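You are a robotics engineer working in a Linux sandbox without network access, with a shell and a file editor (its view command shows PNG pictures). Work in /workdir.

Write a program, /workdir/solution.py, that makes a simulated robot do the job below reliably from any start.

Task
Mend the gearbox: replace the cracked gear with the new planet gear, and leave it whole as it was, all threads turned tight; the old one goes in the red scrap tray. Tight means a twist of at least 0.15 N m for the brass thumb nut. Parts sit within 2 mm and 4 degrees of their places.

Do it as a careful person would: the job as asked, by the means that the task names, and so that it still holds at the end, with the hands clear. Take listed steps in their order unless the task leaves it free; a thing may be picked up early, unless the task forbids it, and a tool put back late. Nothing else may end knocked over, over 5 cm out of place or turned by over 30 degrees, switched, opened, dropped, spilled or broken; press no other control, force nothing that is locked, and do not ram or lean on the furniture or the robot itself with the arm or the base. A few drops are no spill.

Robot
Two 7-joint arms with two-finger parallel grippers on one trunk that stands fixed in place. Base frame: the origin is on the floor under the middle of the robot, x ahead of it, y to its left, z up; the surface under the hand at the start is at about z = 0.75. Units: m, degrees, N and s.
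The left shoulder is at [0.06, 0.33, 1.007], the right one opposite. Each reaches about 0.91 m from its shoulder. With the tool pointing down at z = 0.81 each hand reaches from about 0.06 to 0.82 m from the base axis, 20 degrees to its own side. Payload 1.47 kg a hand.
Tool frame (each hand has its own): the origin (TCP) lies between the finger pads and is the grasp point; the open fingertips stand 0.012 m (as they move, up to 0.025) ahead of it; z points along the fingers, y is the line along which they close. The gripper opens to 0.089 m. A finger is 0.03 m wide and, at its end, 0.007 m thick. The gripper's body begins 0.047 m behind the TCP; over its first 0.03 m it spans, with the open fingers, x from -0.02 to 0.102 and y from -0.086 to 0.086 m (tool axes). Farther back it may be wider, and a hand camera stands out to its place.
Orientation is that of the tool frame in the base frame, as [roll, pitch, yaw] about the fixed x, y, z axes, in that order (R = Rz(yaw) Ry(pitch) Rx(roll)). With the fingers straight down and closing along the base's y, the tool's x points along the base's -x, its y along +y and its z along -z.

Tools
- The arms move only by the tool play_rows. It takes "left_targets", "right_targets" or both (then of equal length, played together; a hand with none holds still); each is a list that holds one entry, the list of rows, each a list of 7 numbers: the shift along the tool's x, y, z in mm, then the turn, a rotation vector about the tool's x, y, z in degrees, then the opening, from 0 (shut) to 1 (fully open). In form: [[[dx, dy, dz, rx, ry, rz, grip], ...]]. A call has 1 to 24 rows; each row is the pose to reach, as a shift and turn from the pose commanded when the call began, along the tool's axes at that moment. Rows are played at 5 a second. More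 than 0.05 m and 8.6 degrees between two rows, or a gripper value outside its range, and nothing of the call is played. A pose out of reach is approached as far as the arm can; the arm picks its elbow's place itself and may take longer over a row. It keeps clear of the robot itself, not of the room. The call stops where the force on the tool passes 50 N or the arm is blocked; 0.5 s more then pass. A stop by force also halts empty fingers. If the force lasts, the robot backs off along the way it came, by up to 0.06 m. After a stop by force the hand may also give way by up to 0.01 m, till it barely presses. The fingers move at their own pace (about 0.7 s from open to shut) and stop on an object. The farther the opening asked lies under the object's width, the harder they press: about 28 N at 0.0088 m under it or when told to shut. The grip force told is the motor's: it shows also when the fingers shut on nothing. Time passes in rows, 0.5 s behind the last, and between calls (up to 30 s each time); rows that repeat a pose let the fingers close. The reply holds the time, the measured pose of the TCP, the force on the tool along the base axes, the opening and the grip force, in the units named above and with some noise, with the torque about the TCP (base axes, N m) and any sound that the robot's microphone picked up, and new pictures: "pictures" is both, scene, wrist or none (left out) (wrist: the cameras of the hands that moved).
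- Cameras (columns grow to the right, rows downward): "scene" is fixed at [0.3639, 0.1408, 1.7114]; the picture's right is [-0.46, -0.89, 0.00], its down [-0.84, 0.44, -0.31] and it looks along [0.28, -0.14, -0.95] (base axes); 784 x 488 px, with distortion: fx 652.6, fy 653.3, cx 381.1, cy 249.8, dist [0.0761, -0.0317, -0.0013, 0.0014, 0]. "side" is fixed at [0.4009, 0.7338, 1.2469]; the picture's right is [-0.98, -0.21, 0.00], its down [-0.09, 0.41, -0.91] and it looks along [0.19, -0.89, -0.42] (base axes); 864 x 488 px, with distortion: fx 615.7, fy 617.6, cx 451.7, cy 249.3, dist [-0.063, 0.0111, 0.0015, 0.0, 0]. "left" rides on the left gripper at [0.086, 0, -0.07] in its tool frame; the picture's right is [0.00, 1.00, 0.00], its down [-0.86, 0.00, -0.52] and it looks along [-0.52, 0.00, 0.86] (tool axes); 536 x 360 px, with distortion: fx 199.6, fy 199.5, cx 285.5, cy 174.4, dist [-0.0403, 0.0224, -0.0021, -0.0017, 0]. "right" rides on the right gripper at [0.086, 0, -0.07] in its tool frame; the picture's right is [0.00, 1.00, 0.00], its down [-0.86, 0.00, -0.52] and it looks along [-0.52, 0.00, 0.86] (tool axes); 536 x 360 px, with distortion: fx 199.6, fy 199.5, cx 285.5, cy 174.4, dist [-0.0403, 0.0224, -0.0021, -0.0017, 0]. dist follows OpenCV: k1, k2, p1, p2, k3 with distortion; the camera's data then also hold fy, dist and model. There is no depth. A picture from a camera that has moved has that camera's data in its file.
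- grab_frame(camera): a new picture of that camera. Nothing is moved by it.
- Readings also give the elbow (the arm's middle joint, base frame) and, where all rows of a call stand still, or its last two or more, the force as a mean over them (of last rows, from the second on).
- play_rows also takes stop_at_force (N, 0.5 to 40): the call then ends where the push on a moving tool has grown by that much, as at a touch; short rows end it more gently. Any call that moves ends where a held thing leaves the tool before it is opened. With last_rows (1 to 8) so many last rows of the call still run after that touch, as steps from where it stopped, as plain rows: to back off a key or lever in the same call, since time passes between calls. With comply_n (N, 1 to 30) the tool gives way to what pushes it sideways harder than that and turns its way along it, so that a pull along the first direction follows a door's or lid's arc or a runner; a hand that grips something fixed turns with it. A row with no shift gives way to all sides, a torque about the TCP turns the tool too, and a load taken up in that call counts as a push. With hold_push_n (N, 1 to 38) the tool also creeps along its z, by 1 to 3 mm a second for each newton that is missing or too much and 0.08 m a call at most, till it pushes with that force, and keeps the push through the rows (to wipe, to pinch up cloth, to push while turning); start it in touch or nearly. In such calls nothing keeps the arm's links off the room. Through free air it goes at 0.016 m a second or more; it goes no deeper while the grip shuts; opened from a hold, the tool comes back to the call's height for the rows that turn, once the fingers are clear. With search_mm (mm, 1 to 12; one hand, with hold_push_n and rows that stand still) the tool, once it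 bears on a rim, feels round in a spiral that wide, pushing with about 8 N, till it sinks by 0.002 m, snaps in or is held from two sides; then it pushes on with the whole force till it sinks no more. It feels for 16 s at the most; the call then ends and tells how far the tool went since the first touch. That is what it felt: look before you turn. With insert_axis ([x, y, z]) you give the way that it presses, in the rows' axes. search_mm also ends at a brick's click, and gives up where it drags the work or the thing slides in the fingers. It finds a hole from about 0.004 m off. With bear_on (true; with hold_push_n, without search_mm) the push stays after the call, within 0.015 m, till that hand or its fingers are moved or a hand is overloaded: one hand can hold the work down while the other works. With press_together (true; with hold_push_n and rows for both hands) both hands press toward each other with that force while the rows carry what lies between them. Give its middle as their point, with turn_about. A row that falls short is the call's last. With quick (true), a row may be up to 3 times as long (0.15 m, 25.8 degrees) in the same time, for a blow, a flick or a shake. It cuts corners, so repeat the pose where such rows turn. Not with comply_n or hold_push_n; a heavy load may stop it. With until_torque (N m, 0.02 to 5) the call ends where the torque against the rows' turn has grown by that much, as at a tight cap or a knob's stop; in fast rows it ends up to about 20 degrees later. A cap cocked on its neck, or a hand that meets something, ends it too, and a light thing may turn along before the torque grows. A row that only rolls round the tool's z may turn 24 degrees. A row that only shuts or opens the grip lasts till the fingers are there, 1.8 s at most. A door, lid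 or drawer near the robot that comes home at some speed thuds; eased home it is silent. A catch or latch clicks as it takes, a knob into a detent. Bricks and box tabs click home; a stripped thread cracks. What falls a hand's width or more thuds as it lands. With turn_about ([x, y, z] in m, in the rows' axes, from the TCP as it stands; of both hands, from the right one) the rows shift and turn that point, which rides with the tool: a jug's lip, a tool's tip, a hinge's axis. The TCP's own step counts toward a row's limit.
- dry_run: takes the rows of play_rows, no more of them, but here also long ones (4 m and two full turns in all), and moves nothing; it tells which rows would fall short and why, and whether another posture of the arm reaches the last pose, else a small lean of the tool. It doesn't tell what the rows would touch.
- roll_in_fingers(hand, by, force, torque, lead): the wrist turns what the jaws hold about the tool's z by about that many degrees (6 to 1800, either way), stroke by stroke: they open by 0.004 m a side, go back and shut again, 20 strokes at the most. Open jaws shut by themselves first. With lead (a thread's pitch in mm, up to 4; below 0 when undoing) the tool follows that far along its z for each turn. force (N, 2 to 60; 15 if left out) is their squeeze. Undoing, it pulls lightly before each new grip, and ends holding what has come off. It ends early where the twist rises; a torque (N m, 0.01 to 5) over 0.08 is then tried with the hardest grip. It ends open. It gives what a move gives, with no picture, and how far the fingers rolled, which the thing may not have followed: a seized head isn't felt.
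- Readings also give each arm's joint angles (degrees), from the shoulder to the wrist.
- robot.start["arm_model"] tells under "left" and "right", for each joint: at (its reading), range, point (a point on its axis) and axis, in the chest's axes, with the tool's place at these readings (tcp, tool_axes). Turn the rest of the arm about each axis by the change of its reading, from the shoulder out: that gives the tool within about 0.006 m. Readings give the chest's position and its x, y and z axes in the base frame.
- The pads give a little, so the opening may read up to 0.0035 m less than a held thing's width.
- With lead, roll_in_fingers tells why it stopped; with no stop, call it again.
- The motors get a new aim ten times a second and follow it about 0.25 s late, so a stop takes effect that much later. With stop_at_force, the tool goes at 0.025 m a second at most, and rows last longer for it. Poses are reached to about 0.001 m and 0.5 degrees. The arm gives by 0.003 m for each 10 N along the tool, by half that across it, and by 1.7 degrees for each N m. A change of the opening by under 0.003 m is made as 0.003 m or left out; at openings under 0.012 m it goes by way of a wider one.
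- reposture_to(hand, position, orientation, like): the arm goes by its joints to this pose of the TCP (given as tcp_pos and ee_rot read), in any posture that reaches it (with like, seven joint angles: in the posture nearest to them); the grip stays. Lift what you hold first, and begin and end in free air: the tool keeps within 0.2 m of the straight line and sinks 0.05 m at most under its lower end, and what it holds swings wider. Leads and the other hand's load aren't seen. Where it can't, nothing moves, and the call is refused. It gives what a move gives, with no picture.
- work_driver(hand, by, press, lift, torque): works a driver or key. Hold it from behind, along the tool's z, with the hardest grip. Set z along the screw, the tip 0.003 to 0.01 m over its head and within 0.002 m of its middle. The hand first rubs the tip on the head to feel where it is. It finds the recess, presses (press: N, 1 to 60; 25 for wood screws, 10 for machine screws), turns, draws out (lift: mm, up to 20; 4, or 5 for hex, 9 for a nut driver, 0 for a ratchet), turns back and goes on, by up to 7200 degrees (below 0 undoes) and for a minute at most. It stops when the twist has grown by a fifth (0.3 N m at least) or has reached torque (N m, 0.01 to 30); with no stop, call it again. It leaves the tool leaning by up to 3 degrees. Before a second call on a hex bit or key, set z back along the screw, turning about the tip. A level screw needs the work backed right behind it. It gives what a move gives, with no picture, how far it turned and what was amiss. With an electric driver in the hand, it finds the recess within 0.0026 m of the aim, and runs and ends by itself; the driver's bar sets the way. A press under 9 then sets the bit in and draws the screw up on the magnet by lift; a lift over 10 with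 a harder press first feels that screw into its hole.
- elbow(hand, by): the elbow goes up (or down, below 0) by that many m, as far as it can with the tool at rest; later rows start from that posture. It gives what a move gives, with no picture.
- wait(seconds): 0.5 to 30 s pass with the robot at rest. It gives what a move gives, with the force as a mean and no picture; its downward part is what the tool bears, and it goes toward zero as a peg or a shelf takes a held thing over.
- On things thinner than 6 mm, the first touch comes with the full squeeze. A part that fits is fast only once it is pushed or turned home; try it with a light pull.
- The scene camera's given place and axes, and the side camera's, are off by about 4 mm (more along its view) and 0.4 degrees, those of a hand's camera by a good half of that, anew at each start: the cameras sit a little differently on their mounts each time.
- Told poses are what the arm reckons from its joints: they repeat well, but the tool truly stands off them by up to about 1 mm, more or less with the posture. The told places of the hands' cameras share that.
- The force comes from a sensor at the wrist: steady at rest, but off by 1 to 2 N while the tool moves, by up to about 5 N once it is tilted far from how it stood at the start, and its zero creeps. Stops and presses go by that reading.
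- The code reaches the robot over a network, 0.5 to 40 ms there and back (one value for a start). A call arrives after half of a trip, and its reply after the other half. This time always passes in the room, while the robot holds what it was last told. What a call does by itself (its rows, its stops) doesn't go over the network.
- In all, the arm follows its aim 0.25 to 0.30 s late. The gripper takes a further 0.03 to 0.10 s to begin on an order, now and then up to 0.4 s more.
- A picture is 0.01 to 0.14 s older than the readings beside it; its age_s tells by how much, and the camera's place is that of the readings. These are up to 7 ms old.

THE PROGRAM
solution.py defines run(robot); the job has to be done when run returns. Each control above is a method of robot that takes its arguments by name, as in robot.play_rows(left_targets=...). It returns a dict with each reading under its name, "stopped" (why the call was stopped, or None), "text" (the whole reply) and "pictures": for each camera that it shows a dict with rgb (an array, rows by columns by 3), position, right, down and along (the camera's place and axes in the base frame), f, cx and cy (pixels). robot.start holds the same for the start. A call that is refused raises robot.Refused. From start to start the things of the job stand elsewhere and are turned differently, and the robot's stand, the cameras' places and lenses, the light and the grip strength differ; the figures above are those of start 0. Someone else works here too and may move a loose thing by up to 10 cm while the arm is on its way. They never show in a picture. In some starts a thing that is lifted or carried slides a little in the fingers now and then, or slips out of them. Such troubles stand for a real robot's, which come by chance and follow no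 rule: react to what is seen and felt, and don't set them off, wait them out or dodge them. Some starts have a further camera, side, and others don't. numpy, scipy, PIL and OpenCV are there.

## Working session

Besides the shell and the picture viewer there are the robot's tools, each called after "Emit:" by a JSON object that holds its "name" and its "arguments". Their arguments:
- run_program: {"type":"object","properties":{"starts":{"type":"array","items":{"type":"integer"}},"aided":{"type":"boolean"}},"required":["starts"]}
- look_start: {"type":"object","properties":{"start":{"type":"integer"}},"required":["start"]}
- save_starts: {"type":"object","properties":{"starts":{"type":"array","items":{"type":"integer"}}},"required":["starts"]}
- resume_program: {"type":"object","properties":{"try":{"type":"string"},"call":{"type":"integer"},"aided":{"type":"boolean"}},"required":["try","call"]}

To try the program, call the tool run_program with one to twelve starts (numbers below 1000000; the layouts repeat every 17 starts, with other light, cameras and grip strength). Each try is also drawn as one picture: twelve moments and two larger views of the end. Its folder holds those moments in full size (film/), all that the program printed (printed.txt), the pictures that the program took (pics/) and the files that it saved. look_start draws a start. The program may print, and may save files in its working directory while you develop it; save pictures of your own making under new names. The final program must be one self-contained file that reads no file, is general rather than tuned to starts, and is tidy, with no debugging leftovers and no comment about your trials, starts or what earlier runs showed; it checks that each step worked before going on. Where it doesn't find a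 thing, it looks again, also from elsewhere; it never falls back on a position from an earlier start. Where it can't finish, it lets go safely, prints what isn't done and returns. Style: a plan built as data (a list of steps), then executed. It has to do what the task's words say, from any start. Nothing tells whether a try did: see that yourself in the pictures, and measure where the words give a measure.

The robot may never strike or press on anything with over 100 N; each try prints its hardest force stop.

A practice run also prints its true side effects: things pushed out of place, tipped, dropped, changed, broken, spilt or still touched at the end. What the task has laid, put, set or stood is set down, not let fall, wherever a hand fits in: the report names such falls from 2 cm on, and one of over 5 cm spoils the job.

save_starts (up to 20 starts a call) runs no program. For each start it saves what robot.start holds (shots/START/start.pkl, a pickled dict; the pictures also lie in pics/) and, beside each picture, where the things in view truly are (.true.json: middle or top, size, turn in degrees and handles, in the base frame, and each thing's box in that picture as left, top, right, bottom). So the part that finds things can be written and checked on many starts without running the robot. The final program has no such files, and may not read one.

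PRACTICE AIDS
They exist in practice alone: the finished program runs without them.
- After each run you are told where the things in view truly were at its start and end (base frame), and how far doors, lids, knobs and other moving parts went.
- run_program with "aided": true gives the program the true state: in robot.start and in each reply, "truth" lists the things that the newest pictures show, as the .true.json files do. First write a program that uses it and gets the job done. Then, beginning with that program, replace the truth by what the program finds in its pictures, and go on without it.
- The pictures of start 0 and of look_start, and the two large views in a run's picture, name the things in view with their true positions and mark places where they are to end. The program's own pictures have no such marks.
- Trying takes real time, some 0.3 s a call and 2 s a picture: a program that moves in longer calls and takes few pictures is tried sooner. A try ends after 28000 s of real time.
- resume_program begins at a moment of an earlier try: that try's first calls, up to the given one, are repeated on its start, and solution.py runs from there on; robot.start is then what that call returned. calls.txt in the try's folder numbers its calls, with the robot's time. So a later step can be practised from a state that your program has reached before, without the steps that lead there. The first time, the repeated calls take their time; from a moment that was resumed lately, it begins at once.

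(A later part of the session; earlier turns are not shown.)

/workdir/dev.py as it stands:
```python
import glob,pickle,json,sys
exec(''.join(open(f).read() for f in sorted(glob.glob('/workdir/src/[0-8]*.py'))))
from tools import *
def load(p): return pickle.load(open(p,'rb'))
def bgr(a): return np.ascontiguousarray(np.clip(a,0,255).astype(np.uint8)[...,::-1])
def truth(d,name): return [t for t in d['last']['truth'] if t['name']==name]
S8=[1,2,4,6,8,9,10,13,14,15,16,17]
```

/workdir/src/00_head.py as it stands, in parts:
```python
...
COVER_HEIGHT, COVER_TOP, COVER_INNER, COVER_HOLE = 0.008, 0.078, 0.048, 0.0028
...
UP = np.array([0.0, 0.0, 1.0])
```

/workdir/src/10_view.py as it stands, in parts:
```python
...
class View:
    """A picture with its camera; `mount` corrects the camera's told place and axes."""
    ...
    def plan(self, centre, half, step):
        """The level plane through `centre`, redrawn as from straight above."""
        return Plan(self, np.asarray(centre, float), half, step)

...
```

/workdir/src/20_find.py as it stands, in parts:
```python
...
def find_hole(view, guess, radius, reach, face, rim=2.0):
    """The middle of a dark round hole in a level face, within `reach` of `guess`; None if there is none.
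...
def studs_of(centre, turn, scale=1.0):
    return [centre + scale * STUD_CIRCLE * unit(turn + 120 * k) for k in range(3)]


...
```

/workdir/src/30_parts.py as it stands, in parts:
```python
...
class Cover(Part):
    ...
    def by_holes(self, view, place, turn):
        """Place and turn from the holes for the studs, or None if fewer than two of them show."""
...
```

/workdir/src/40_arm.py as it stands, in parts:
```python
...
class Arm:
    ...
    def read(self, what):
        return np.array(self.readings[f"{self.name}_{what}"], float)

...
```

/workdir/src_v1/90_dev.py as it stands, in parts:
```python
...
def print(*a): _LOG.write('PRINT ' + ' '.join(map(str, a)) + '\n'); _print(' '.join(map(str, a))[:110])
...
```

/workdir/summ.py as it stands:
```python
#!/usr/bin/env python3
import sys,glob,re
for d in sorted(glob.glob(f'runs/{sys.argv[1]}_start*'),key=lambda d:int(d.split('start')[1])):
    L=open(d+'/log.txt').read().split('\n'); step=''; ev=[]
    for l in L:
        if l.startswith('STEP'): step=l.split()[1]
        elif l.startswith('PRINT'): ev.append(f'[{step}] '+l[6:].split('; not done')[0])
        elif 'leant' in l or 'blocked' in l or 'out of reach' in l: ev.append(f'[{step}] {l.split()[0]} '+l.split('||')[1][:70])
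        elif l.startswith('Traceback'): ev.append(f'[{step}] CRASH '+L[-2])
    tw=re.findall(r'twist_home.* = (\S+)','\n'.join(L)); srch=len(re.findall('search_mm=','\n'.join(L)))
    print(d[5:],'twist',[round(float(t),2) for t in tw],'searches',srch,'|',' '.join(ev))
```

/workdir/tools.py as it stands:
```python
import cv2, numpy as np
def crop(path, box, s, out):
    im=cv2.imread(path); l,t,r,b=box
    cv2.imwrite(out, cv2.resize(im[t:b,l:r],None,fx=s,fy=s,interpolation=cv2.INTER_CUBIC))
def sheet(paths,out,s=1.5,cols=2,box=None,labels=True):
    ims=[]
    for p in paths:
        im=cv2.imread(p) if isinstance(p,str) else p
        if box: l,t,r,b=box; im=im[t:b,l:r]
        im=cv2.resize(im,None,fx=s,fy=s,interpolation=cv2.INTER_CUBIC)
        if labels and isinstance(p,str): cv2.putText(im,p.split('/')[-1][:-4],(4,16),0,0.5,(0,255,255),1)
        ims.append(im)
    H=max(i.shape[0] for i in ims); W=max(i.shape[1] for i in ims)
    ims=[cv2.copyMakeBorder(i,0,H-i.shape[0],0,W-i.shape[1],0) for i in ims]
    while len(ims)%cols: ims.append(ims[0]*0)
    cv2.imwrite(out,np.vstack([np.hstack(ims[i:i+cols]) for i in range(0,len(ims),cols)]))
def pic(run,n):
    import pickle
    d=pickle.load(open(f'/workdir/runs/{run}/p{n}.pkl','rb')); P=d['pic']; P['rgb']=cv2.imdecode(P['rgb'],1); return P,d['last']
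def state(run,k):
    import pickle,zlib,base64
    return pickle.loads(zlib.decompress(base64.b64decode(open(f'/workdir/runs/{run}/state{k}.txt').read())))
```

Emit:
{"name": "run_program", "arguments": {"starts": [2,3,4,5,6,8,9,10,13,14,15,16], "aided": true}}

```text
start 2: the program ran to its end; ended at 801 s after 478 calls; force stops 0; side effects: none; picture: runs/014_start2/film.png
truly, at the start (base frame, m): sun gear middle [0.586, 0.08, 0.811], turned -90.0 degrees; planet gear middle [0.616, 0.08, 0.811], turned 10.0 degrees; planet gear middle [0.574, -0.02, 0.762], turned 117.0 degrees; planet gear middle [0.571, 0.054, 0.811], turned -110.0 degrees; ring gear middle [0.586, 0.08, 0.811], turned -90.0 degrees; gearbox cover middle [0.586, 0.08, 0.826], turned -90.0 degrees; brass thumb nut middle [0.616, 0.08, 0.837], turned -90.0 degrees; brass thumb nut middle [0.571, 0.106, 0.837], turned -90.0 degrees; brass thumb nut middle [0.571, 0.054, 0.837], turned -90.0 degrees; cracked gear middle [0.571, 0.106, 0.811], turned 130.0 degrees; scrap top [0.716, -0.09, 0.756], turned -90.0 degrees; nozzle case middle [0.471, 0.415, 0.773], turned -90.0 degrees; glue stick middle [0.561, 0.415, 0.793], turned -90.0 degrees; grease pot middle [0.471, 0.495, 0.771], turned -90.0 degrees; cleaner bottle middle [0.561, 0.495, 0.8], turned -90.0 degrees; red scrap tray middle [0.716, -0.09, 0.763], turned -90.0 degrees
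truly, at the end (base frame, m): sun gear middle [0.586, 0.08, 0.811], turned -89.0 degrees; planet gear middle [0.616, 0.08, 0.811], turned 11.0 degrees; planet gear middle [0.571, 0.106, 0.811], turned 131.0 degrees; planet gear middle [0.571, 0.054, 0.811], turned -111.0 degrees; ring gear middle [0.586, 0.081, 0.811], turned -90.0 degrees; gearbox cover middle [0.586, 0.08, 0.826], turned -90.0 degrees; brass thumb nut middle [0.616, 0.08, 0.837], turned -7.0 degrees; brass thumb nut middle [0.571, 0.106, 0.837], turned -37.0 degrees; brass thumb nut middle [0.571, 0.054, 0.837], turned -33.0 degrees; cracked gear middle [0.713, -0.091, 0.766], turned 100.0 degrees; scrap top [0.716, -0.09, 0.756], turned -90.0 degrees; nozzle case middle [0.471, 0.415, 0.773], turned -90.0 degrees; glue stick middle [0.561, 0.415, 0.793], turned -90.0 degrees; grease pot middle [0.471, 0.495, 0.771], turned -90.0 degrees; cleaner bottle middle [0.561, 0.495, 0.8], turned -90.0 degrees
trying again: the fingers did not get hold of the new gear
the gearbox is mended
t=801 calls=478 right elbow min -0.368

start 3: the program ran to its end; ended at 789 s after 481 calls; force stops 0; side effects: none; picture: runs/014_start3/film.png
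truly, at the start (base frame, m): sun gear middle [0.586, 0.08, 0.811], turned -90.0 degrees; planet gear middle [0.616, 0.08, 0.811], turned 10.0 degrees; planet gear middle [0.619, 0.171, 0.762], turned -43.0 degrees; planet gear middle [0.571, 0.054, 0.811], turned -110.0 degrees; ring gear middle [0.586, 0.08, 0.811], turned -90.0 degrees; gearbox cover middle [0.586, 0.08, 0.826], turned -90.0 degrees; brass thumb nut middle [0.616, 0.08, 0.837], turned -90.0 degrees; brass thumb nut middle [0.571, 0.106, 0.837], turned -90.0 degrees; brass thumb nut middle [0.571, 0.054, 0.837], turned -90.0 degrees; cracked gear middle [0.571, 0.106, 0.811], turned 130.0 degrees; scrap top [0.56, -0.076, 0.756], turned 144.0 degrees; red scrap tray middle [0.56, -0.076, 0.763], turned 144.0 degrees; nozzle case middle [0.471, 0.415, 0.773], turned -90.0 degrees; glue stick middle [0.561, 0.415, 0.793], turned -90.0 degrees; grease pot middle [0.471, 0.495, 0.771], turned -90.0 degrees; cleaner bottle middle [0.561, 0.495, 0.8], turned -90.0 degrees
truly, at the end (base frame, m): sun gear middle [0.586, 0.08, 0.811], turned -90.0 degrees; planet gear middle [0.616, 0.08, 0.811], turned 10.0 degrees; planet gear middle [0.571, 0.106, 0.811], turned -150.0 degrees; planet gear middle [0.571, 0.054, 0.811], turned -110.0 degrees; ring gear middle [0.586, 0.08, 0.811], turned -90.0 degrees; gearbox cover middle [0.586, 0.08, 0.826], turned -90.0 degrees; brass thumb nut middle [0.616, 0.08, 0.837], turned -28.0 degrees; brass thumb nut middle [0.571, 0.106, 0.837], turned -39.0 degrees; brass thumb nut middle [0.571, 0.054, 0.837], turned -27.0 degrees; cracked gear middle [0.559, -0.077, 0.766], turned 145.0 degrees; scrap top [0.56, -0.076, 0.756], turned 144.0 degrees; nozzle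 case middle [0.471, 0.415, 0.773], turned -90.0 degrees; glue stick middle [0.561, 0.415, 0.793], turned -90.0 degrees; grease pot middle [0.471, 0.495, 0.771], turned -90.0 degrees; cleaner bottle middle [0.561, 0.495, 0.8], turned -90.0 degrees
trying again: the tray is not where it was
the gearbox is mended
t=789 calls=481 right elbow min -0.3662

start 4: the program ran to its end; ended at 786 s after 465 calls; force stops 0; side effects: none; picture: runs/014_start4/film.png
truly, at the start (base frame, m): sun gear middle [0.636, -0.02, 0.811], turned -90.0 degrees; planet gear middle [0.666, -0.02, 0.811], turned 10.0 degrees; planet gear middle [0.585, -0.1, 0.762], turned 173.0 degrees; planet gear middle [0.621, -0.046, 0.811], turned -110.0 degrees; ring gear middle [0.636, -0.02, 0.811], turned -90.0 degrees; gearbox cover middle [0.636, -0.02, 0.826], turned -90.0 degrees; brass thumb nut middle [0.666, -0.02, 0.837], turned -90.0 degrees; brass thumb nut middle [0.621, 0.006, 0.837], turned -90.0 degrees; brass thumb nut middle [0.621, -0.046, 0.837], turned -90.0 degrees; cracked gear middle [0.621, 0.006, 0.811], turned 130.0 degrees; scrap top [0.766, -0.19, 0.756], turned -90.0 degrees; nozzle case middle [0.521, 0.315, 0.773], turned -90.0 degrees; glue stick middle [0.611, 0.315, 0.793], turned -90.0 degrees; grease pot middle [0.521, 0.395, 0.771], turned -90.0 degrees; cleaner bottle middle [0.611, 0.395, 0.8], turned -90.0 degrees
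truly, at the end (base frame, m): sun gear middle [0.636, -0.02, 0.811], turned -89.0 degrees; planet gear middle [0.666, -0.02, 0.811], turned 10.0 degrees; planet gear middle [0.621, 0.006, 0.811], turned -113.0 degrees; planet gear middle [0.621, -0.046, 0.811], turned -111.0 degrees; ring gear middle [0.636, -0.019, 0.811], turned -90.0 degrees; gearbox cover middle [0.636, -0.02, 0.826], turned -90.0 degrees; brass thumb nut middle [0.666, -0.02, 0.837], turned -10.0 degrees; brass thumb nut middle [0.621, 0.006, 0.837], turned -21.0 degrees; brass thumb nut middle [0.621, -0.046, 0.837], turned -27.0 degrees; cracked gear middle [0.766, -0.188, 0.766], turned 85.0 degrees; scrap top [0.766, -0.19, 0.756], turned -90.0 degrees; nozzle case middle [0.521, 0.315, 0.773], turned -90.0 degrees; grease pot middle [0.521, 0.395, 0.771], turned -90.0 degrees; glue stick middle [0.611, 0.315, 0.793], turned -90.0 degrees; cleaner bottle middle [0.611, 0.395, 0.8], turned -90.0 degrees
trying again: the fingers did not get hold of the cover
the gearbox is mended
t=786 calls=465 right elbow min -0.4312

start 5: the program ran to its end; ended at 738 s after 447 calls; force stops 0; side effects: none; picture: runs/014_start5/film.png
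truly, at the start (base frame, m): sun gear middle [0.586, 0.08, 0.811], turned -90.0 degrees; planet gear middle [0.616, 0.08, 0.811], turned 10.0 degrees; planet gear middle [0.674, 0.017, 0.762], turned -97.0 degrees; planet gear middle [0.571, 0.054, 0.811], turned -110.0 degrees; ring gear middle [0.586, 0.08, 0.811], turned -90.0 degrees; gearbox cover middle [0.586, 0.08, 0.826], turned -90.0 degrees; brass thumb nut middle [0.616, 0.08, 0.837], turned -90.0 degrees; brass thumb nut middle [0.571, 0.106, 0.837], turned -90.0 degrees; brass thumb nut middle [0.571, 0.054, 0.837], turned -90.0 degrees; cracked gear middle [0.571, 0.106, 0.811], turned 130.0 degrees; scrap top [0.633, -0.088, 0.756], turned -41.0 degrees; red scrap tray middle [0.633, -0.088, 0.763], turned -41.0 degrees; nozzle case middle [0.471, 0.415, 0.773], turned -90.0 degrees; glue stick middle [0.561, 0.415, 0.793], turned -90.0 degrees; grease pot middle [0.471, 0.495, 0.771], turned -90.0 degrees; cleaner bottle middle [0.561, 0.495, 0.8], turned -90.0 degrees
truly, at the end (base frame, m): sun gear middle [0.586, 0.08, 0.811], turned -90.0 degrees; planet gear middle [0.616, 0.08, 0.811], turned 10.0 degrees; planet gear middle [0.571, 0.106, 0.811], turned -90.0 degrees; planet gear middle [0.571, 0.054, 0.811], turned -110.0 degrees; ring gear middle [0.586, 0.08, 0.811], turned -90.0 degrees; gearbox cover middle [0.586, 0.08, 0.826], turned -90.0 degrees; brass thumb nut middle [0.616, 0.08, 0.837], turned -22.0 degrees; brass thumb nut middle [0.571, 0.106, 0.837], turned -84.0 degrees; brass thumb nut middle [0.571, 0.054, 0.837], turned -30.0 degrees; cracked gear middle [0.633, -0.09, 0.766], turned 81.0 degrees; scrap top [0.633, -0.088, 0.756], turned -41.0 degrees; nozzle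 case middle [0.471, 0.415, 0.773], turned -90.0 degrees; glue stick middle [0.561, 0.415, 0.793], turned -90.0 degrees; grease pot middle [0.471, 0.495, 0.771], turned -90.0 degrees
the gearbox is mended
t=738 calls=447 right elbow min -0.371

start 6: the program ran to its end; ended at 705 s after 428 calls; force stops 0; side effects: none; picture: runs/014_start6/film.png
truly, at the start (base frame, m): sun gear middle [0.586, 0.08, 0.811], turned -90.0 degrees; planet gear middle [0.616, 0.08, 0.811], turned 10.0 degrees; planet gear middle [0.551, -0.126, 0.762], turned 149.0 degrees; planet gear middle [0.571, 0.054, 0.811], turned -110.0 degrees; ring gear middle [0.586, 0.08, 0.811], turned -90.0 degrees; gearbox cover middle [0.586, 0.08, 0.826], turned -90.0 degrees; brass thumb nut middle [0.616, 0.08, 0.837], turned -90.0 degrees; brass thumb nut middle [0.571, 0.106, 0.837], turned -90.0 degrees; brass thumb nut middle [0.571, 0.054, 0.837], turned -90.0 degrees; cracked gear middle [0.571, 0.106, 0.811], turned 130.0 degrees; scrap top [0.69, 0.083, 0.756], turned 80.0 degrees; nozzle case middle [0.471, 0.415, 0.773], turned -90.0 degrees; glue stick middle [0.561, 0.415, 0.793], turned -90.0 degrees; red scrap tray middle [0.69, 0.083, 0.763], turned 80.0 degrees; grease pot middle [0.471, 0.495, 0.771], turned -90.0 degrees; cleaner bottle middle [0.561, 0.495, 0.8], turned -90.0 degrees
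truly, at the end (base frame, m): sun gear middle [0.586, 0.08, 0.811], turned -90.0 degrees; planet gear middle [0.616, 0.08, 0.811], turned 10.0 degrees; planet gear middle [0.571, 0.106, 0.811], turned 171.0 degrees; planet gear middle [0.571, 0.054, 0.811], turned -110.0 degrees; ring gear middle [0.586, 0.08, 0.811], turned -90.0 degrees; gearbox cover middle [0.586, 0.08, 0.826], turned -90.0 degrees; brass thumb nut middle [0.616, 0.08, 0.837], turned -25.0 degrees; brass thumb nut middle [0.571, 0.106, 0.837], turned -38.0 degrees; brass thumb nut middle [0.571, 0.054, 0.837], turned -29.0 degrees; cracked gear middle [0.692, 0.082, 0.766], turned 35.0 degrees; scrap top [0.69, 0.083, 0.756], turned 80.0 degrees; glue stick middle [0.561, 0.415, 0.793], turned -90.0 degrees
the gearbox is mended
t=705 calls=428 right elbow min -0.3169

start 8: the program ran to its end; ended at 834 s after 489 calls; force stops 0; side effects: none; picture: runs/014_start8/film.png
truly, at the start (base frame, m): sun gear middle [0.586, 0.08, 0.811], turned -90.0 degrees; planet gear middle [0.616, 0.08, 0.811], turned 10.0 degrees; planet gear middle [0.596, -0.028, 0.762], turned -158.0 degrees; planet gear middle [0.571, 0.054, 0.811], turned -110.0 degrees; ring gear middle [0.586, 0.08, 0.811], turned -90.0 degrees; gearbox cover middle [0.586, 0.08, 0.826], turned -90.0 degrees; brass thumb nut middle [0.616, 0.08, 0.837], turned -90.0 degrees; brass thumb nut middle [0.571, 0.106, 0.837], turned -90.0 degrees; brass thumb nut middle [0.571, 0.054, 0.837], turned -90.0 degrees; cracked gear middle [0.571, 0.106, 0.811], turned 130.0 degrees; scrap top [0.716, -0.09, 0.756], turned -90.0 degrees; nozzle case middle [0.471, 0.415, 0.773], turned -90.0 degrees
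truly, at the end (base frame, m): sun gear middle [0.586, 0.08, 0.811], turned -91.0 degrees; planet gear middle [0.616, 0.08, 0.811], turned 10.0 degrees; planet gear middle [0.571, 0.106, 0.811], turned -150.0 degrees; planet gear middle [0.571, 0.054, 0.811], turned -110.0 degrees; ring gear middle [0.586, 0.08, 0.811], turned -90.0 degrees; gearbox cover middle [0.586, 0.08, 0.826], turned -90.0 degrees; brass thumb nut middle [0.616, 0.08, 0.837], turned -19.0 degrees; brass thumb nut middle [0.571, 0.106, 0.837], turned -39.0 degrees; brass thumb nut middle [0.571, 0.054, 0.837], turned -26.0 degrees; cracked gear middle [0.714, -0.09, 0.766], turned 100.0 degrees; scrap top [0.716, -0.09, 0.756], turned -90.0 degrees; nozzle case middle [0.471, 0.415, 0.773], turned -90.0 degrees; glue stick middle [0.561, 0.415, 0.793], turned -90.0 degrees
trying again: the cover does not lie right in the fingers
trying again: the cover slipped out of the fingers
the gearbox is mended
t=834 calls=489 right elbow min -0.3561

start 9: the program ran to its end; ended at 746 s after 443 calls; force stops 0; side effects: none; picture: runs/014_start9/film.png
truly, at the start (base frame, m): sun gear middle [0.586, 0.08, 0.811], turned -90.0 degrees; planet gear middle [0.616, 0.08, 0.811], turned 10.0 degrees; planet gear middle [0.581, 0.179, 0.762], turned -20.0 degrees; planet gear middle [0.571, 0.054, 0.811], turned -110.0 degrees; ring gear middle [0.586, 0.08, 0.811], turned -90.0 degrees; gearbox cover middle [0.586, 0.08, 0.826], turned -90.0 degrees; brass thumb nut middle [0.616, 0.08, 0.837], turned -90.0 degrees; brass thumb nut middle [0.571, 0.106, 0.837], turned -90.0 degrees; brass thumb nut middle [0.571, 0.054, 0.837], turned -90.0 degrees; cracked gear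 middle [0.571, 0.106, 0.811], turned 130.0 degrees; scrap top [0.506, -0.053, 0.756], turned 55.0 degrees; nozzle case middle [0.471, 0.415, 0.773], turned -90.0 degrees; glue stick middle [0.561, 0.415, 0.793], turned -90.0 degrees; grease pot middle [0.471, 0.495, 0.771], turned -90.0 degrees; red scrap tray middle [0.506, -0.053, 0.763], turned 55.0 degrees; cleaner bottle middle [0.561, 0.495, 0.8], turned -90.0 degrees
truly, at the end (base frame, m): sun gear middle [0.586, 0.08, 0.811], turned -90.0 degrees; planet gear middle [0.616, 0.08, 0.811], turned 10.0 degrees; planet gear middle [0.571, 0.106, 0.811], turned -30.0 degrees; planet gear middle [0.571, 0.054, 0.811], turned -110.0 degrees; ring gear middle [0.586, 0.08, 0.811], turned -90.0 degrees; gearbox cover middle [0.586, 0.08, 0.826], turned -90.0 degrees; brass thumb nut middle [0.616, 0.08, 0.837], turned -25.0 degrees; brass thumb nut middle [0.571, 0.106, 0.837], turned -37.0 degrees; brass thumb nut middle [0.571, 0.054, 0.837], turned -45.0 degrees; cracked gear middle [0.507, -0.056, 0.766], turned 131.0 degrees; scrap top [0.506, -0.053, 0.756], turned 55.0 degrees; nozzle case middle [0.471, 0.415, 0.773], turned -90.0 degrees; glue stick middle [0.561, 0.415, 0.793], turned -90.0 degrees; grease pot middle [0.471, 0.495, 0.771], turned -90.0 degrees; cleaner bottle middle [0.561, 0.495, 0.8], turned -90.0 degrees
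trying again: the fingers did not get hold of the new gear
the gearbox is mended
t=746 calls=443 right elbow min -0.356

start 10: the program ran to its end; ended at 570 s after 333 calls; force stops 0; side effects: none; picture: runs/014_start10/film.png
truly, at the start (base frame, m): sun gear middle [0.586, 0.03, 0.811], turned -90.0 degrees; planet gear middle [0.616, 0.03, 0.811], turned 10.0 degrees; planet gear middle [0.516, -0.05, 0.762], turned 154.0 degrees; planet gear middle [0.571, 0.004, 0.811], turned -110.0 degrees; ring gear middle [0.586, 0.03, 0.811], turned -90.0 degrees; gearbox cover middle [0.586, 0.03, 0.826], turned -90.0 degrees; brass thumb nut middle [0.616, 0.03, 0.837], turned -90.0 degrees; brass thumb nut middle [0.571, 0.056, 0.837], turned -90.0 degrees; brass thumb nut middle [0.571, 0.004, 0.837], turned -90.0 degrees; cracked gear middle [0.571, 0.056, 0.811], turned 130.0 degrees; scrap top [0.695, 0.026, 0.756], turned 145.0 degrees; nozzle case middle [0.471, 0.365, 0.773], turned -90.0 degrees; glue stick middle [0.561, 0.365, 0.793], turned -90.0 degrees; grease pot middle [0.471, 0.445, 0.771], turned -90.0 degrees; cleaner bottle middle [0.561, 0.445, 0.8], turned -90.0 degrees; red scrap tray middle [0.695, 0.026, 0.763], turned 145.0 degrees
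truly, at the end (base frame, m): sun gear middle [0.586, 0.03, 0.811], turned -91.0 degrees; planet gear middle [0.616, 0.03, 0.811], turned 10.0 degrees; planet gear middle [0.571, 0.056, 0.811], turned -150.0 degrees; planet gear middle [0.571, 0.004, 0.811], turned -110.0 degrees; ring gear middle [0.586, 0.03, 0.811], turned -90.0 degrees; gearbox cover middle [0.586, 0.03, 0.826], turned -90.0 degrees; brass thumb nut middle [0.63, 0.143, 0.764], turned -61.0 degrees; brass thumb nut middle [0.486, 0.091, 0.759], turned -69.0 degrees; brass thumb nut middle [0.436, -0.039, 0.757], turned -79.0 degrees; cracked gear middle [0.695, 0.026, 0.766], turned -134.0 degrees; scrap top [0.695, 0.026, 0.756], turned 145.0 degrees; gearbox leaflet middle [0.878, 0.002, 0.885], turned -90.0 degrees; red scrap tray middle [0.695, 0.026, 0.763], turned 145.0 degrees; glue stick middle [0.561, 0.365, 0.793], turned -90.0 degrees; care kit leaflet middle [0.876, 0.528, 0.883], turned -90.0 degrees; nozzle case middle [0.471, 0.365, 0.773], turned -90.0 degrees
trying again: the cover slipped out of the fingers
trying again: the first nut slipped out of the fingers
stopped: row 1 steps farther than a row can; nothing moved; not done: screw on nut 1 and tighten it, screw on 
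t=570 calls=332 right elbow min -0.386

start 13: the program ran to its end; ended at 713 s after 435 calls; force stops 0; side effects: none; picture: runs/014_start13/film.png
truly, at the start (base frame, m): sun gear middle [0.586, -0.02, 0.811], turned -90.0 degrees; planet gear middle [0.616, -0.02, 0.811], turned 10.0 degrees; planet gear middle [0.426, -0.091, 0.76], turned 101.0 degrees; planet gear middle [0.571, -0.046, 0.811], turned -110.0 degrees; ring gear middle [0.586, -0.02, 0.811], turned -90.0 degrees; gearbox cover middle [0.586, -0.02, 0.826], turned -90.0 degrees; brass thumb nut middle [0.616, -0.02, 0.837], turned -90.0 degrees; brass thumb nut middle [0.571, 0.006, 0.837], turned -90.0 degrees; brass thumb nut middle [0.571, -0.046, 0.837], turned -90.0 degrees; cracked gear middle [0.571, 0.006, 0.811], turned 130.0 degrees; scrap top [0.543, 0.101, 0.756], turned -17.0 degrees; nozzle case middle [0.471, 0.315, 0.773], turned -90.0 degrees; glue stick middle [0.561, 0.315, 0.793], turned -90.0 degrees; red scrap tray middle [0.543, 0.101, 0.763], turned -17.0 degrees; grease pot middle [0.471, 0.395, 0.771], turned -90.0 degrees; cleaner bottle middle [0.561, 0.395, 0.8], turned -90.0 degrees
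truly, at the end (base frame, m): sun gear middle [0.586, -0.02, 0.811], turned -90.0 degrees; planet gear middle [0.616, -0.02, 0.811], turned 10.0 degrees; planet gear middle [0.571, 0.006, 0.811], turned 110.0 degrees; planet gear middle [0.571, -0.046, 0.811], turned -110.0 degrees; ring gear middle [0.586, -0.02, 0.811], turned -90.0 degrees; gearbox cover middle [0.586, -0.02, 0.826], turned -91.0 degrees; brass thumb nut middle [0.616, -0.02, 0.837], turned 11.0 degrees; brass thumb nut middle [0.571, 0.006, 0.837], turned -26.0 degrees; brass thumb nut middle [0.571, -0.046, 0.837], turned -20.0 degrees; cracked gear middle [0.546, 0.1, 0.766], turned -95.0 degrees; scrap top [0.543, 0.101, 0.756], turned -17.0 degrees; nozzle case middle [0.471, 0.315, 0.773], turned -90.0 degrees; glue stick middle [0.561, 0.315, 0.793], turned -90.0 degrees; grease pot middle [0.471, 0.395, 0.771], turned -90.0 degrees; cleaner bottle middle [0.561, 0.395, 0.8], turned -90.0 degrees
the gearbox is mended
t=713 calls=435 right elbow min -0.447

start 14: the program ran to its end; ended at 856 s after 493 calls; force stops 0; side effects: none; picture: runs/014_start14/film.png
truly, at the start (base frame, m): sun gear middle [0.686, 0.08, 0.811], turned -90.0 degrees; planet gear middle [0.716, 0.08, 0.811], turned 10.0 degrees; planet gear middle [0.641, 0.215, 0.762], turned 39.0 degrees; planet gear middle [0.671, 0.054, 0.811], turned -110.0 degrees; ring gear middle [0.686, 0.08, 0.811], turned -90.0 degrees; gearbox cover middle [0.686, 0.08, 0.826], turned -90.0 degrees; brass thumb nut middle [0.716, 0.08, 0.837], turned -90.0 degrees; brass thumb nut middle [0.671, 0.106, 0.837], turned -90.0 degrees; brass thumb nut middle [0.671, 0.054, 0.837], turned -90.0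 degrees; cracked gear middle [0.671, 0.106, 0.811], turned 130.0 degrees; scrap top [0.683, -0.119, 0.756], turned 150.0 degrees; nozzle case middle [0.571, 0.415, 0.773], turned -90.0 degrees; glue stick middle [0.661, 0.415, 0.793], turned -90.0 degrees; grease pot middle [0.571, 0.495, 0.771], turned -90.0 degrees; cleaner bottle middle [0.661, 0.495, 0.8], turned -90.0 degrees
truly, at the end (base frame, m): sun gear middle [0.686, 0.08, 0.811], turned -89.0 degrees; planet gear middle [0.716, 0.08, 0.811], turned 10.0 degrees; planet gear middle [0.671, 0.106, 0.811], turned 30.0 degrees; planet gear middle [0.671, 0.054, 0.811], turned -110.0 degrees; ring gear middle [0.686, 0.08, 0.811], turned -90.0 degrees; gearbox cover middle [0.686, 0.08, 0.826], turned -90.0 degrees; brass thumb nut middle [0.716, 0.08, 0.837], turned -23.0 degrees; brass thumb nut middle [0.671, 0.106, 0.837], turned -36.0 degrees; brass thumb nut middle [0.671, 0.054, 0.837], turned -40.0 degrees; cracked gear middle [0.678, -0.118, 0.766], turned 30.0 degrees; scrap top [0.683, -0.119, 0.756], turned 150.0 degrees; nozzle case middle [0.571, 0.415, 0.773], turned -90.0 degrees
trying again: the cover does not lie right in the fingers
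trying again: the cover does not lie right in the fingers
the gearbox is mended
t=856 calls=493 right elbow min -0.3571

start 15: the program ran to its end; ended at 759 s after 459 calls; force stops 0; side effects: none; picture: runs/014_start15/film.png
truly, at the start (base frame, m): sun gear middle [0.586, 0.08, 0.811], turned -90.0 degrees; planet gear middle [0.616, 0.08, 0.811], turned 10.0 degrees; planet gear middle [0.532, -0.181, 0.762], turned -137.0 degrees; planet gear middle [0.571, 0.054, 0.811], turned -110.0 degrees; ring gear middle [0.586, 0.08, 0.811], turned -90.0 degrees; gearbox cover middle [0.586, 0.08, 0.826], turned -90.0 degrees; brass thumb nut middle [0.616, 0.08, 0.837], turned -90.0 degrees; brass thumb nut middle [0.571, 0.106, 0.837], turned -90.0 degrees; brass thumb nut middle [0.571, 0.054, 0.837], turned -90.0 degrees; cracked gear middle [0.571, 0.106, 0.811], turned 130.0 degrees; scrap top [0.705, -0.014, 0.756], turned -99.0 degrees; red scrap tray middle [0.705, -0.014, 0.763], turned -99.0 degrees; nozzle case middle [0.471, 0.415, 0.773], turned -90.0 degrees
truly, at the end (base frame, m): sun gear middle [0.586, 0.08, 0.811], turned -89.0 degrees; planet gear middle [0.616, 0.08, 0.811], turned 10.0 degrees; planet gear middle [0.571, 0.106, 0.811], turned -110.0 degrees; planet gear middle [0.571, 0.054, 0.811], turned -110.0 degrees; ring gear middle [0.586, 0.08, 0.811], turned -90.0 degrees; gearbox cover middle [0.586, 0.08, 0.826], turned -90.0 degrees; brass thumb nut middle [0.616, 0.08, 0.837], turned -8.0 degrees; brass thumb nut middle [0.571, 0.106, 0.837], turned -36.0 degrees; brass thumb nut middle [0.571, 0.054, 0.837], turned -30.0 degrees; cracked gear middle [0.702, -0.013, 0.766], turned 120.0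 degrees; scrap top [0.705, -0.014, 0.756], turned -99.0 degrees
the gearbox is mended
t=759 calls=459 right elbow min -0.3711

start 16: the program ran to its end; ended at 753 s after 452 calls; force stops 0; side effects: none; picture: runs/014_start16/film.png
truly, at the start (base frame, m): sun gear middle [0.586, 0.08, 0.811], turned -90.0 degrees; planet gear middle [0.616, 0.08, 0.811], turned 10.0 degrees; planet gear middle [0.534, -0.052, 0.762], turned -134.0 degrees; planet gear middle [0.571, 0.054, 0.811], turned -110.0 degrees; ring gear middle [0.586, 0.08, 0.811], turned -90.0 degrees; gearbox cover middle [0.586, 0.08, 0.826], turned -90.0 degrees; brass thumb nut middle [0.616, 0.08, 0.837], turned -90.0 degrees; brass thumb nut middle [0.571, 0.106, 0.837], turned -90.0 degrees; brass thumb nut middle [0.571, 0.054, 0.837], turned -90.0 degrees; cracked gear middle [0.571, 0.106, 0.811], turned 130.0 degrees; scrap top [0.636, -0.097, 0.756], turned -8.0 degrees; nozzle case middle [0.471, 0.415, 0.773], turned -90.0 degrees
truly, at the end (base frame, m): sun gear middle [0.586, 0.08, 0.811], turned -89.0 degrees; planet gear middle [0.616, 0.08, 0.811], turned 10.0 degrees; planet gear middle [0.571, 0.106, 0.811], turned -111.0 degrees; planet gear middle [0.571, 0.054, 0.811], turned -110.0 degrees; ring gear middle [0.586, 0.08, 0.811], turned -90.0 degrees; gearbox cover middle [0.586, 0.08, 0.826], turned -90.0 degrees; brass thumb nut middle [0.616, 0.08, 0.837], turned -41.0 degrees; brass thumb nut middle [0.571, 0.106, 0.837], turned -59.0 degrees; brass thumb nut middle [0.571, 0.054, 0.837], turned -27.0 degrees; cracked gear middle [0.636, -0.1, 0.766], turned 69.0 degrees; scrap top [0.636, -0.097, 0.756], turned -9.0 degrees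; glue stick middle [0.561, 0.415, 0.793], turned -90.0 degrees
trying again: something was in the way of the left hand
trying again: something was in the way of the left hand
the gearbox is mended
t=753 calls=452 right elbow min -0.377
```

```bash
cd /workdir && ./summ.py 014 && cp -r src src_v2 && for s in 8 14; do grep -n "measure_held\|present\|PRINT" runs/014_start$s/log.txt | cut -c1-220 | grep -B3 -A1 "lie right"; done; tail -25 runs/014_start10/log.txt | cut -c1-330
```

```text
014_start2 twist [0.2, 0.2, 0.19] searches 2 | [10] trying again: the fingers did not get hold of the new gear [15] the gearbox is mended
014_start3 twist [0.21, 0.21, 0.19] searches 1 | [9] trying again: the tray is not where it was [15] the gearbox is mended
014_start4 twist [0.22, 0.2, 0.23] searches 1 | [11] trying again: the fingers did not get hold of the cover [15] the gearbox is mended
014_start5 twist [0.23, 0.22, 0.19] searches 2 | [15] the gearbox is mended
014_start6 twist [0.24, 0.22, 0.23] searches 1 | [15] the gearbox is mended
014_start8 twist [0.22, 0.19, 0.23] searches 0 | [11] trying again: the cover does not lie right in the fingers [11] trying again: the cover slipped out of the fingers [15] the gearbox is mended
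014_start9 twist [0.22, 0.23, 0.24] searches 0 | [10] trying again: the fingers did not get hold of the new gear [15] the gearbox is mended
014_start10 twist [] searches 2 | [7] trying again: the cover slipped out of the fingers [12] trying again: the first nut slipped out of the fingers [12] stopped: row 1 steps farther than a row can; nothing moved
014_start13 twist [0.22, 0.21, 0.23] searches 2 | [15] the gearbox is mended
014_start14 twist [0.22, 0.22, 0.27] searches 2 | [11] trying again: the cover does not lie right in the fingers [11] trying again: the cover does not lie right in the fingers [15] the gearbox is mended
014_start15 twist [0.21, 0.22, 0.2] searches 1 | [15] the gearbox is mended
014_start16 twist [0.23, 0.29, 0.22] searches 1 | [9] trying again: something was in the way of the left hand [11] trying again: something was in the way of the left hand [15] the gearbox is mended
367:  measure_held(new gear,pic259,[570.9 106.3 839.6],9.854) = ([571.1 106.1 839.6],-9.923) [0.0s]
368:  present(,[571.4 106.2 801.1],120) = None [0.1s]
395:  measure_held(cover,pic277,[586.5  79.6 842.3],0.3243) = None [0.1s]
396:  present(,[586.4  80.3 822.1],-0.01941) !! Again('the cover does not lie right in the fingers')
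397:PRINT trying again: the cover does not lie right in the fingers
422:  present(,[586.4  80.3 822.1],-0.01941) !! Again('the cover slipped out of the fingers')
369:  measure_held(new gear,pic261,[670.3 107.2 839.9],-10.73) = ([670.6 107.2 839.9],-9.908) [0.0s]
370:  present(,[670.4 106.1 801.6],119.8) = None [0.1s]
399:  measure_held(cover,pic281,[685.3  80.2 842.2],-0.1981) = None [0.0s]
400:  present(,[685.3  80.  822.6],-0.231) !! Again('the cover does not lie right in the fingers')
401:PRINT trying again: the cover does not lie right in the fingers
430:  measure_held(cover,pic300,[671.6  85.9 950.8],-0.01424) = None [0.1s]
431:  present(,[685.3  80.  822.6],-0.231) !! Again('the cover does not lie right in the fingers')
432:PRINT trying again: the cover does not lie right in the fingers
458:  measure_held(cover,pic316,[670.5  86.4 951.1],-0.338) = ([671.3  87.  951.1],0.5186) [0.0s]
      truth sun gea [586, 30, 811] -91/0; planet  [616, 30, 811] 10/0; planet  [571, 56, 811] -150/0; planet  [571, 4, 811] -110/0; ring ge [586, 30, 811] -90/0; gearbox [586, 30, 826] -90/0; brass t [630, 143, 764] -61/90; brass t [486, 91, 759] -69/0; brass t [436, -39, 757] -79/0; cracked [695, 26, 766] -134/0; red scr [695, 
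  hints(first nut,pic320,[586.6  30.8 752.5],0.35) = ([436.6 -39.2 752.5],[616.6  28.8 752.5],[628.6 140.8 752.5],[488.6  92.8 752.5]) [0.0s]
    #321 t544 play l n7 [-83.7, 166.1, 0.2, 0.0, -0.0, -20.4, 1.0] -> [572.4, 150.2, 997.5] [-179.9, -0.3, -173.8] F[0.1, -0.1, 0.1] T-0.01 w88.5 j7 -159.6 ey 0.2651 
    #322 t544 play l n2 [0.0, 0.0, 0.0, 0.0, 0.0, 0.0, 1.0] -> [572.1, 150.0, 997.4] [-179.9, -0.3, -173.9] F[0.1, -0.4, 0.0] T-0.02 w88.5 j7 -159.6 ey 0.2651 pictures=wrist
      truth sun gea [586, 30, 811] -91/0; planet  [616, 30, 811] 10/0; planet  [571, 56, 811] -150/0; planet  [571, 4, 811] -110/0; ring ge [586, 30, 811] -90/0; gearbox [586, 30, 826] -90/0; brass t [630, 143, 764] -61/90; brass t [486, 91, 759] -69/0; brass t [436, -39, 757] -79/0; cracked [695, 26, 766] -134/0; red scr [695, 
  hints(first nut,pic322,[586.6  30.8 752.5],0.35) = ([486.6  90.8 752.5],[632.6 142.8 752.5],[586.6   8.8 752.5]) [0.0s]
    #323 t546 play l n5 [-133.3, 50.6, -0.2, -0.0, -0.1, -9.9, 1.0] -> [699.2, 214.3, 997.2] [-180.0, -0.1, -163.9] F[0.2, -0.5, 0.5] T-0.02 w88.5 j7 -161.2 ey 0.2569 
    #324 t547 play l n2 [0.0, 0.0, 0.0, 0.0, 0.0, 0.0, 1.0] -> [699.2, 214.2, 997.7] [-180.0, -0.1, -163.9] F[0.0, -0.5, 0.1] T-0.02 w88.5 j7 -161.2 ey 0.2569 pictures=wrist
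      truth sun gea [586, 30, 811] -91/0; planet  [616, 30, 811] 10/0; planet  [571, 56, 811] -150/0; planet  [571, 4, 811] -110/0; ring ge [586, 30, 811] -90/0; gearbox [586, 30, 826] -90/0; brass t [630, 143, 764] -61/90; brass t [486, 91, 759] -69/0; brass t [436, -39, 757] -79/0; cracked [695, 26, 766] -134/0; red scr [695, 
  hints(first nut,pic324,[586.6  30.8 752.5],0.35) = ([630.6 144.8 752.5]) [0.0s]
    #325 t550 play l n12 [208.9, -275.1, 0.1, -0.0, -0.0, 29.5, 1.0] -> [574.4, -106.6, 997.3] [179.9, 0.1, 166.4] F[-0.1, -0.7, 0.8] T-0.02 w88.5 j7 -157.3 ey 0.152 
    #326 t551 play l n2 [0.0, 0.0, 0.0, 0.0, 0.0, 0.0, 1.0] -> [574.0, -107.1, 997.1] [-180.0, 0.0, 166.3] F[0.4, -0.3, -0.2] T-0.01 w88.5 j7 -157.3 ey 0.152 pictures=wrist
      truth sun gea [586, 30, 811] -91/0; planet  [616, 30, 811] 10/0; planet  [571, 56, 811] -150/0; planet  [571, 4, 811] -110/0; ring ge [586, 30, 811] -90/0; gearbox [586, 30, 826] -90/0; brass t [630, 143, 764] -61/90; brass t [486, 91, 759] -69/0; brass t [436, -39, 757] -79/0; cracked [695, 26, 766] -134/0; red scr [695, 
  hints(first nut,pic326,[586.6  30.8 752.5],0.35) = ([488.6  92.8 752.5],[936.6 244.8 752.5],[632.6 144.8 752.5],[706.6  30.8 752.5],[860.6 246.8 752.5],[908.6 276.8 752.5]) [0.0s]
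    #327 t558 play l n23 [-47.3, 184.4, 55.1, -11.4, -0.9, -170.0, 0.4] -> [663.1, 60.6, 942.8] [179.9, 7.6, -23.2] F[-0.2, -0.4, 0.4] T-0.02 w35.1 j7 -6.2 ey 0.203 
    #328 t563 play l n22 [91.2, -182.0, 41.0, -32.0, -1.5, -160.0, 0.4] -> [812.7, 194.4, 889.3] [179.9, 15.0, 140.0] F[-0.1, 0.0, -0.3] T-0.02 w35.1 j7 135.8 ey 0.2641 
    #329 t564 play l n2 [0.0, 0.0, 0.0, 0.0, 0.0, 0.0, 0.4] -> [812.8, 194.5, 889.4] [179.8, 15.0, 140.0] F[-0.1, 0.0, -0.5] T-0.02 w35.1 j7 135.8 ey 0.2641 pictures=wrist
      truth sun gea [586, 30, 811] -91/0; planet  [616, 30, 811] 10/0; planet  [571, 56, 811] -150/0; planet  [571, 4, 811] -110/0; ring ge [586, 30, 811] -90/0; gearbox [586, 30, 826] -90/0; brass t [630, 143, 764] -61/90; brass t [486, 91, 759] -69/0; brass t [436, -39, 757] -79/0; cracked [695, 26, 766] -134/0; red scr [695, 
  measure(first nut,pic329,[806.6 202.8 752.5],0.018) = None [0.0s]
  look_closely(,first nut,[806.6 202.8 752.5]) = (pic329,False) [0.1s]
    #330 t565 play l n1 [-4.8, -1.1, -24.4, 0.0, 0.0, 0.0, 0.4] -> [810.5, 195.3, 914.6] [179.8, 15.1, 140.0] F[0.2, 0.1, -0.7] T-0.03 w35.1 j7 137.3 ey 0.2719 
    #331 t566 play l n3 [0.6, -12.8, -84.8, 0.0, -0.1, -0.0, 0.4] -> [785.1, 199.6, 996.6] [179.8, 15.1, 140.0] F[0.1, -0.3, -0.5] T-0.01 w35.1 j7 137.0 ey 0.2651 
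    #332 t570 play l n12 [0.0, 0.0, -0.0, 0.0, 0.0, 285.4, 0.4] -> [785.8, 199.8, 996.1] [-165.5, 3.9, -144.9] F[0.2, -0.8, -0.8] T0.0 w35.1 j7 -143.3 ey 0.2811 
  locate(,first nut) !! Refused('row 1 steps farther than a row can; nothing moved')
PRINT stopped: row 1 steps farther than a row can; nothing moved; not done: screw on nut 1 and tighten it, screw on nut 2 and tighten it, screw on nut 3 and tighten it, stand back
```

```bash
cd /workdir && cat > t.py <<'EOF'
from dev import *
ims=[]
for r,n in [('014_start8',277),('014_start14',281),('014_start14',300),('014_start14',316)]:
    P,l=pic(r,n); ims.append(bgr(P['rgb'])); print(P.get('age_s'))
sheet(ims,'v/a.png',s=1.3,cols=2)
EOF
python3 t.py; grep -n -B8 "PRINT trying" runs/014_start16/log.txt | cut -c1-330
```

```text
0.028
0.036
0.054
0.024
288-      truth sun gea [586, 80, 811] -90/0; planet  [616, 80, 811] 10/0; planet  [534, -52, 762] -134/0; planet  [571, 54, 811] -110/0; ring ge [586, 80, 811] -90/0; gearbox [527, 230, 756] -80/0; brass t [636, 200, 759] -110/0; brass t [485, 140, 759] -82/0; brass t [485, 9, 759] -116/0; cracked [571, 106, 811] 130/0; red scr
289-  measure(scrap tray,pic209,[631.2 -97.1 752.1],0.018) = ([633.4 -97.  752.1],171.5) [0.0s]
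290-  look_closely(,scrap tray,[631.2 -97.1 752.1]) = (pic209,True) [0.1s]
291-  locate(,scrap tray) = pic209 [0.1s]
292-    #210 t326 play l n7 [61.0, 188.3, -0.1, -0.0, 0.0, -45.1, 0.3] -> [572.4, 103.5, 890.5] [179.9, -0.1, -135.0] F[-0.3, -0.2, -0.2] T0.01 w24.7 j7 -119.6 ey 0.228 
293-    #211 t327 play l n4 [0.0, 0.0, -0.0, 0.0, 0.0, -74.7, 0.3] -> [573.1, 104.6, 890.5] [179.9, 0.1, -60.0] F[-0.3, 0.1, -0.4] T0.0 w24.7 j7 -50.1 ey 0.202 
294-    #212 t328 play l n1 [-0.1, 0.1, 0.1, 0.0, 0.0, -0.0, 0.3] -> [572.8, 104.1, 890.4] [179.9, 0.1, -60.3] F[-0.1, -0.2, -0.4] T0.0 w24.7 j7 -50.3 ey 0.202 
295-    #213 t331 play l n6 [-0.0, 0.1, 53.0, 0.0, 0.0, -0.0, 0.3] -> [572.6, 104.3, 836.6] [179.9, 0.1, -60.3] F[0.1, -0.2, 0.0] T-0.01 w24.7 j7 -52.4 ey 0.1889 stop_at_force=6 || stopped in row 6 (left hand): the force on the tool changed by as much as was asked; the commanded pose now lies on the row's line, as far along as t
296:PRINT trying again: something was in the way of the left hand
--
371-      truth sun gea [586, 80, 811] -89/0; planet  [616, 80, 811] 10/0; planet  [571, 106, 811] -111/0; planet  [571, 54, 811] -110/0; ring ge [586, 80, 811] -90/0; gearbox [527, 230, 756] -80/0; brass t [636, 200, 759] -110/0; brass t [485, 140, 759] -82/0; brass t [485, 9, 759] -116/0; cracked [636, -100, 766] 69/0
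372-  hints(cover,pic263,[526.1 230.7 752.1],0.018,0.001) = ([525.1 230.7 752.1]) [0.0s]
373-  measure(cover,pic263,[526.1 230.7 752.1],0.018) = ([526.  230.7 752.1],9.833) [0.1s]
374-  look_closely(,cover,[526.1 230.7 752. ]) = (pic263,True) [0.1s]
375-  locate(,cover) = pic263 [0.1s]
376-    #264 t418 play l n1 [20.0, 0.0, -0.1, -0.1, 0.1, 0.1, 0.3] -> [551.2, 235.4, 889.9] [-179.8, 0.2, -169.9] F[-0.3, -0.1, -0.5] T0.0 w26.9 j7 -158.8 ey 0.3122 
377-    #265 t423 play l n11 [0.0, 0.0, 108.0, -0.0, 0.0, 0.0, 0.3] -> [551.5, 235.0, 785.3] [179.7, 0.2, -170.0] F[-0.3, -0.3, -0.4] T0.0 w26.9 j7 -158.6 ey 0.3001 stop_at_force=6 || stopped in row 11 (left hand): the force on the tool changed by as much as was asked; the commanded pose now lies on the row's line, as far along 
378-  take(,cover,(0.09024,left,[551.6 235.1 752.1],9.833,0)) !! Again('something was in the way of the left hand')
379:PRINT trying again: something was in the way of the left hand
```

View /workdir/v/a.png

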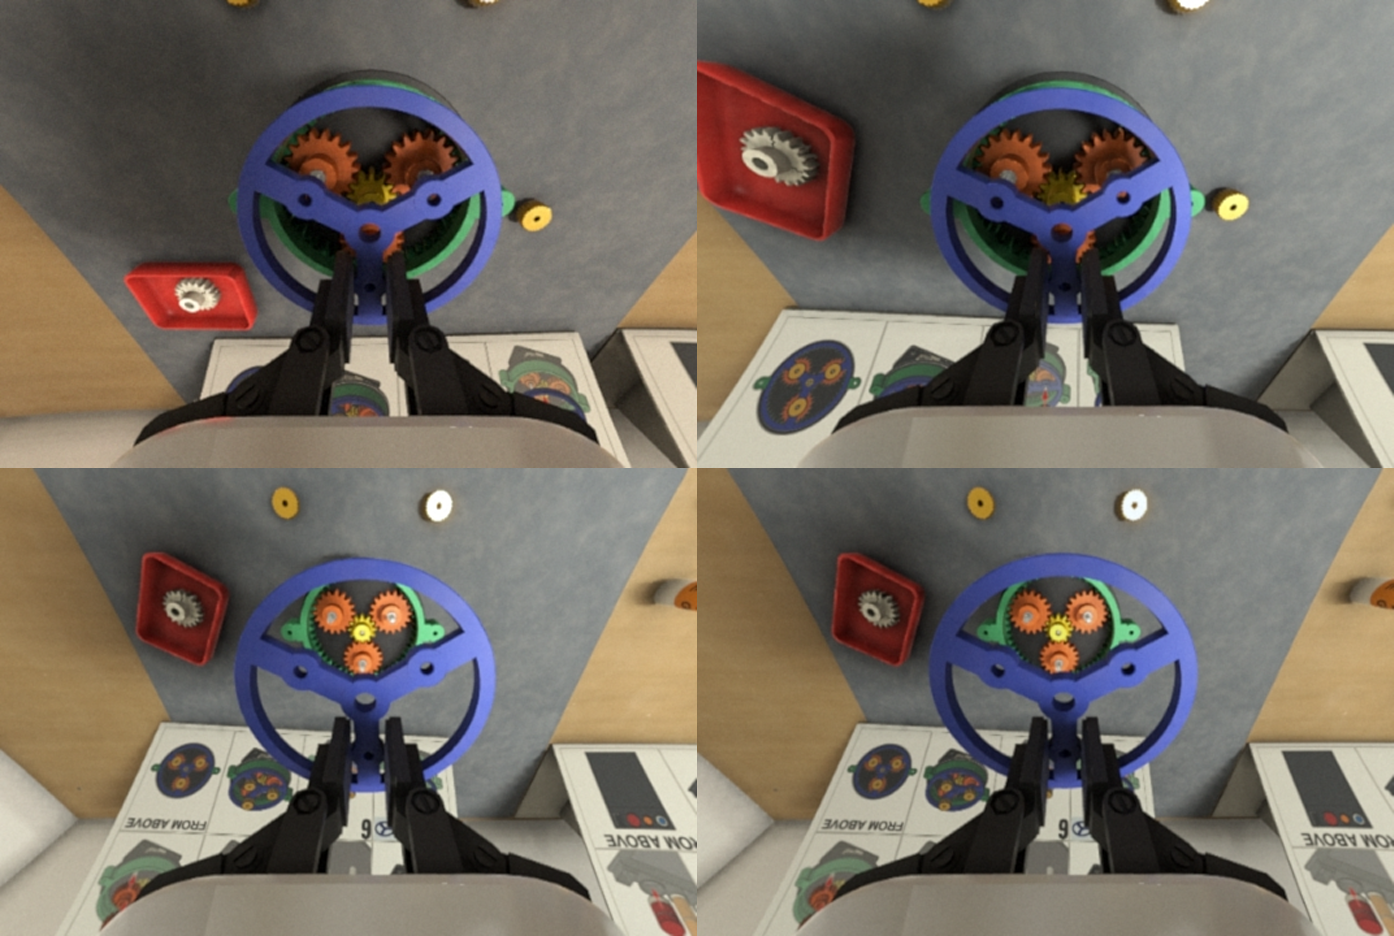

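```bash
cd /workdir && cat > t.py <<'EOF'
from dev import *
import re,glob
ims=[]
for d in sorted(glob.glob('runs/014_start*'))+sorted(glob.glob('runs/012_start*')):
    r=d[5:]; L=open(d+'/log.txt').read()
    for n,p,t in re.findall(r'measure_held\(cover,pic(\d+),\[(.*?)\],(.*?)\)',L):
        P,l=pic(r,n); v=View(P,state(r,4)[1]['mount']); p=np.array(p.split(),float)/1000; t=float(t); c=Cover('c')
        w=studs_of(p+UP*c.height,t); hs=[find_hole(v,q,COVER_HOLE,0.005,c.colour,rim=2.6) for q in w]
        print(r,n,[None if h is None else np.round((h-q)[:2]*1000,1).tolist() for h,q in zip(hs,w)], c.by_holes(v,p,t) is not None)
        if len(ims)<24 and r[:3]=='014' and r.split('start')[1] in ('8','14','2','3'): ims+=[bgr(v.plan(q,0.01,0.0001).rgb) for q in w]
sheet(ims,'v/a.png',s=1,cols=6)
EOF
python3 t.py
```

```text
014_start10 257 [[-0.6, 0.9], [-0.5, 0.4], [-0.4, 0.7]] True
014_start13 258 [[0.3, 0.2], [0.3, 0.3], [0.4, 0.6]] True
014_start14 281 [[1.0, 1.4], [-1.5, -1.0], [0.4, 0.8]] False
014_start14 300 [[1.4, 1.5], [-1.0, -0.8], [0.7, 0.3]] False
014_start14 316 [[0.6, 0.9], [0.3, 0.3], [1.4, 0.5]] True
014_start15 282 [[-0.5, -0.9], [-0.0, -0.3], [-0.7, 0.2]] True
014_start16 278 [[-0.5, 0.1], [-0.1, 0.2], [-0.2, 0.4]] True
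014_start2 290 [[0.5, -1.1], [0.1, -0.7], [-0.3, -0.4]] True
014_start3 309 [[0.1, 0.7], [0.1, 0.3], [0.5, 0.5]] True
014_start4 293 [[0.4, 0.7], [0.2, 0.3], [0.4, 0.4]] True
014_start5 270 [[-0.1, 0.6], [-0.2, 0.0], [0.3, 0.2]] True
014_start6 257 [[0.1, -1.1], [0.3, -0.7], [-0.2, -0.5]] True
014_start8 277 [[-0.7, -0.4], [-1.9, -1.1], [-2.2, 1.2]] False
014_start8 303 [[0.0, 1.4], [-0.1, 0.7], [0.6, 0.9]] True
014_start9 271 [[-0.3, -0.0], [-0.0, 0.1], [-0.5, 0.2]] TrueTraceback (most recent call last):
  File "/workdir/t.py", line 7, in <module>
    P,l=pic(r,n); v=View(P,state(r,4)[1]['mount']); p=np.array(p.split(),float)/1000; t=float(t); c=Cover('c')
                                                                                        ~~~~~^^^
ValueError: could not convert string to float: '-0.396,-0.3'
```

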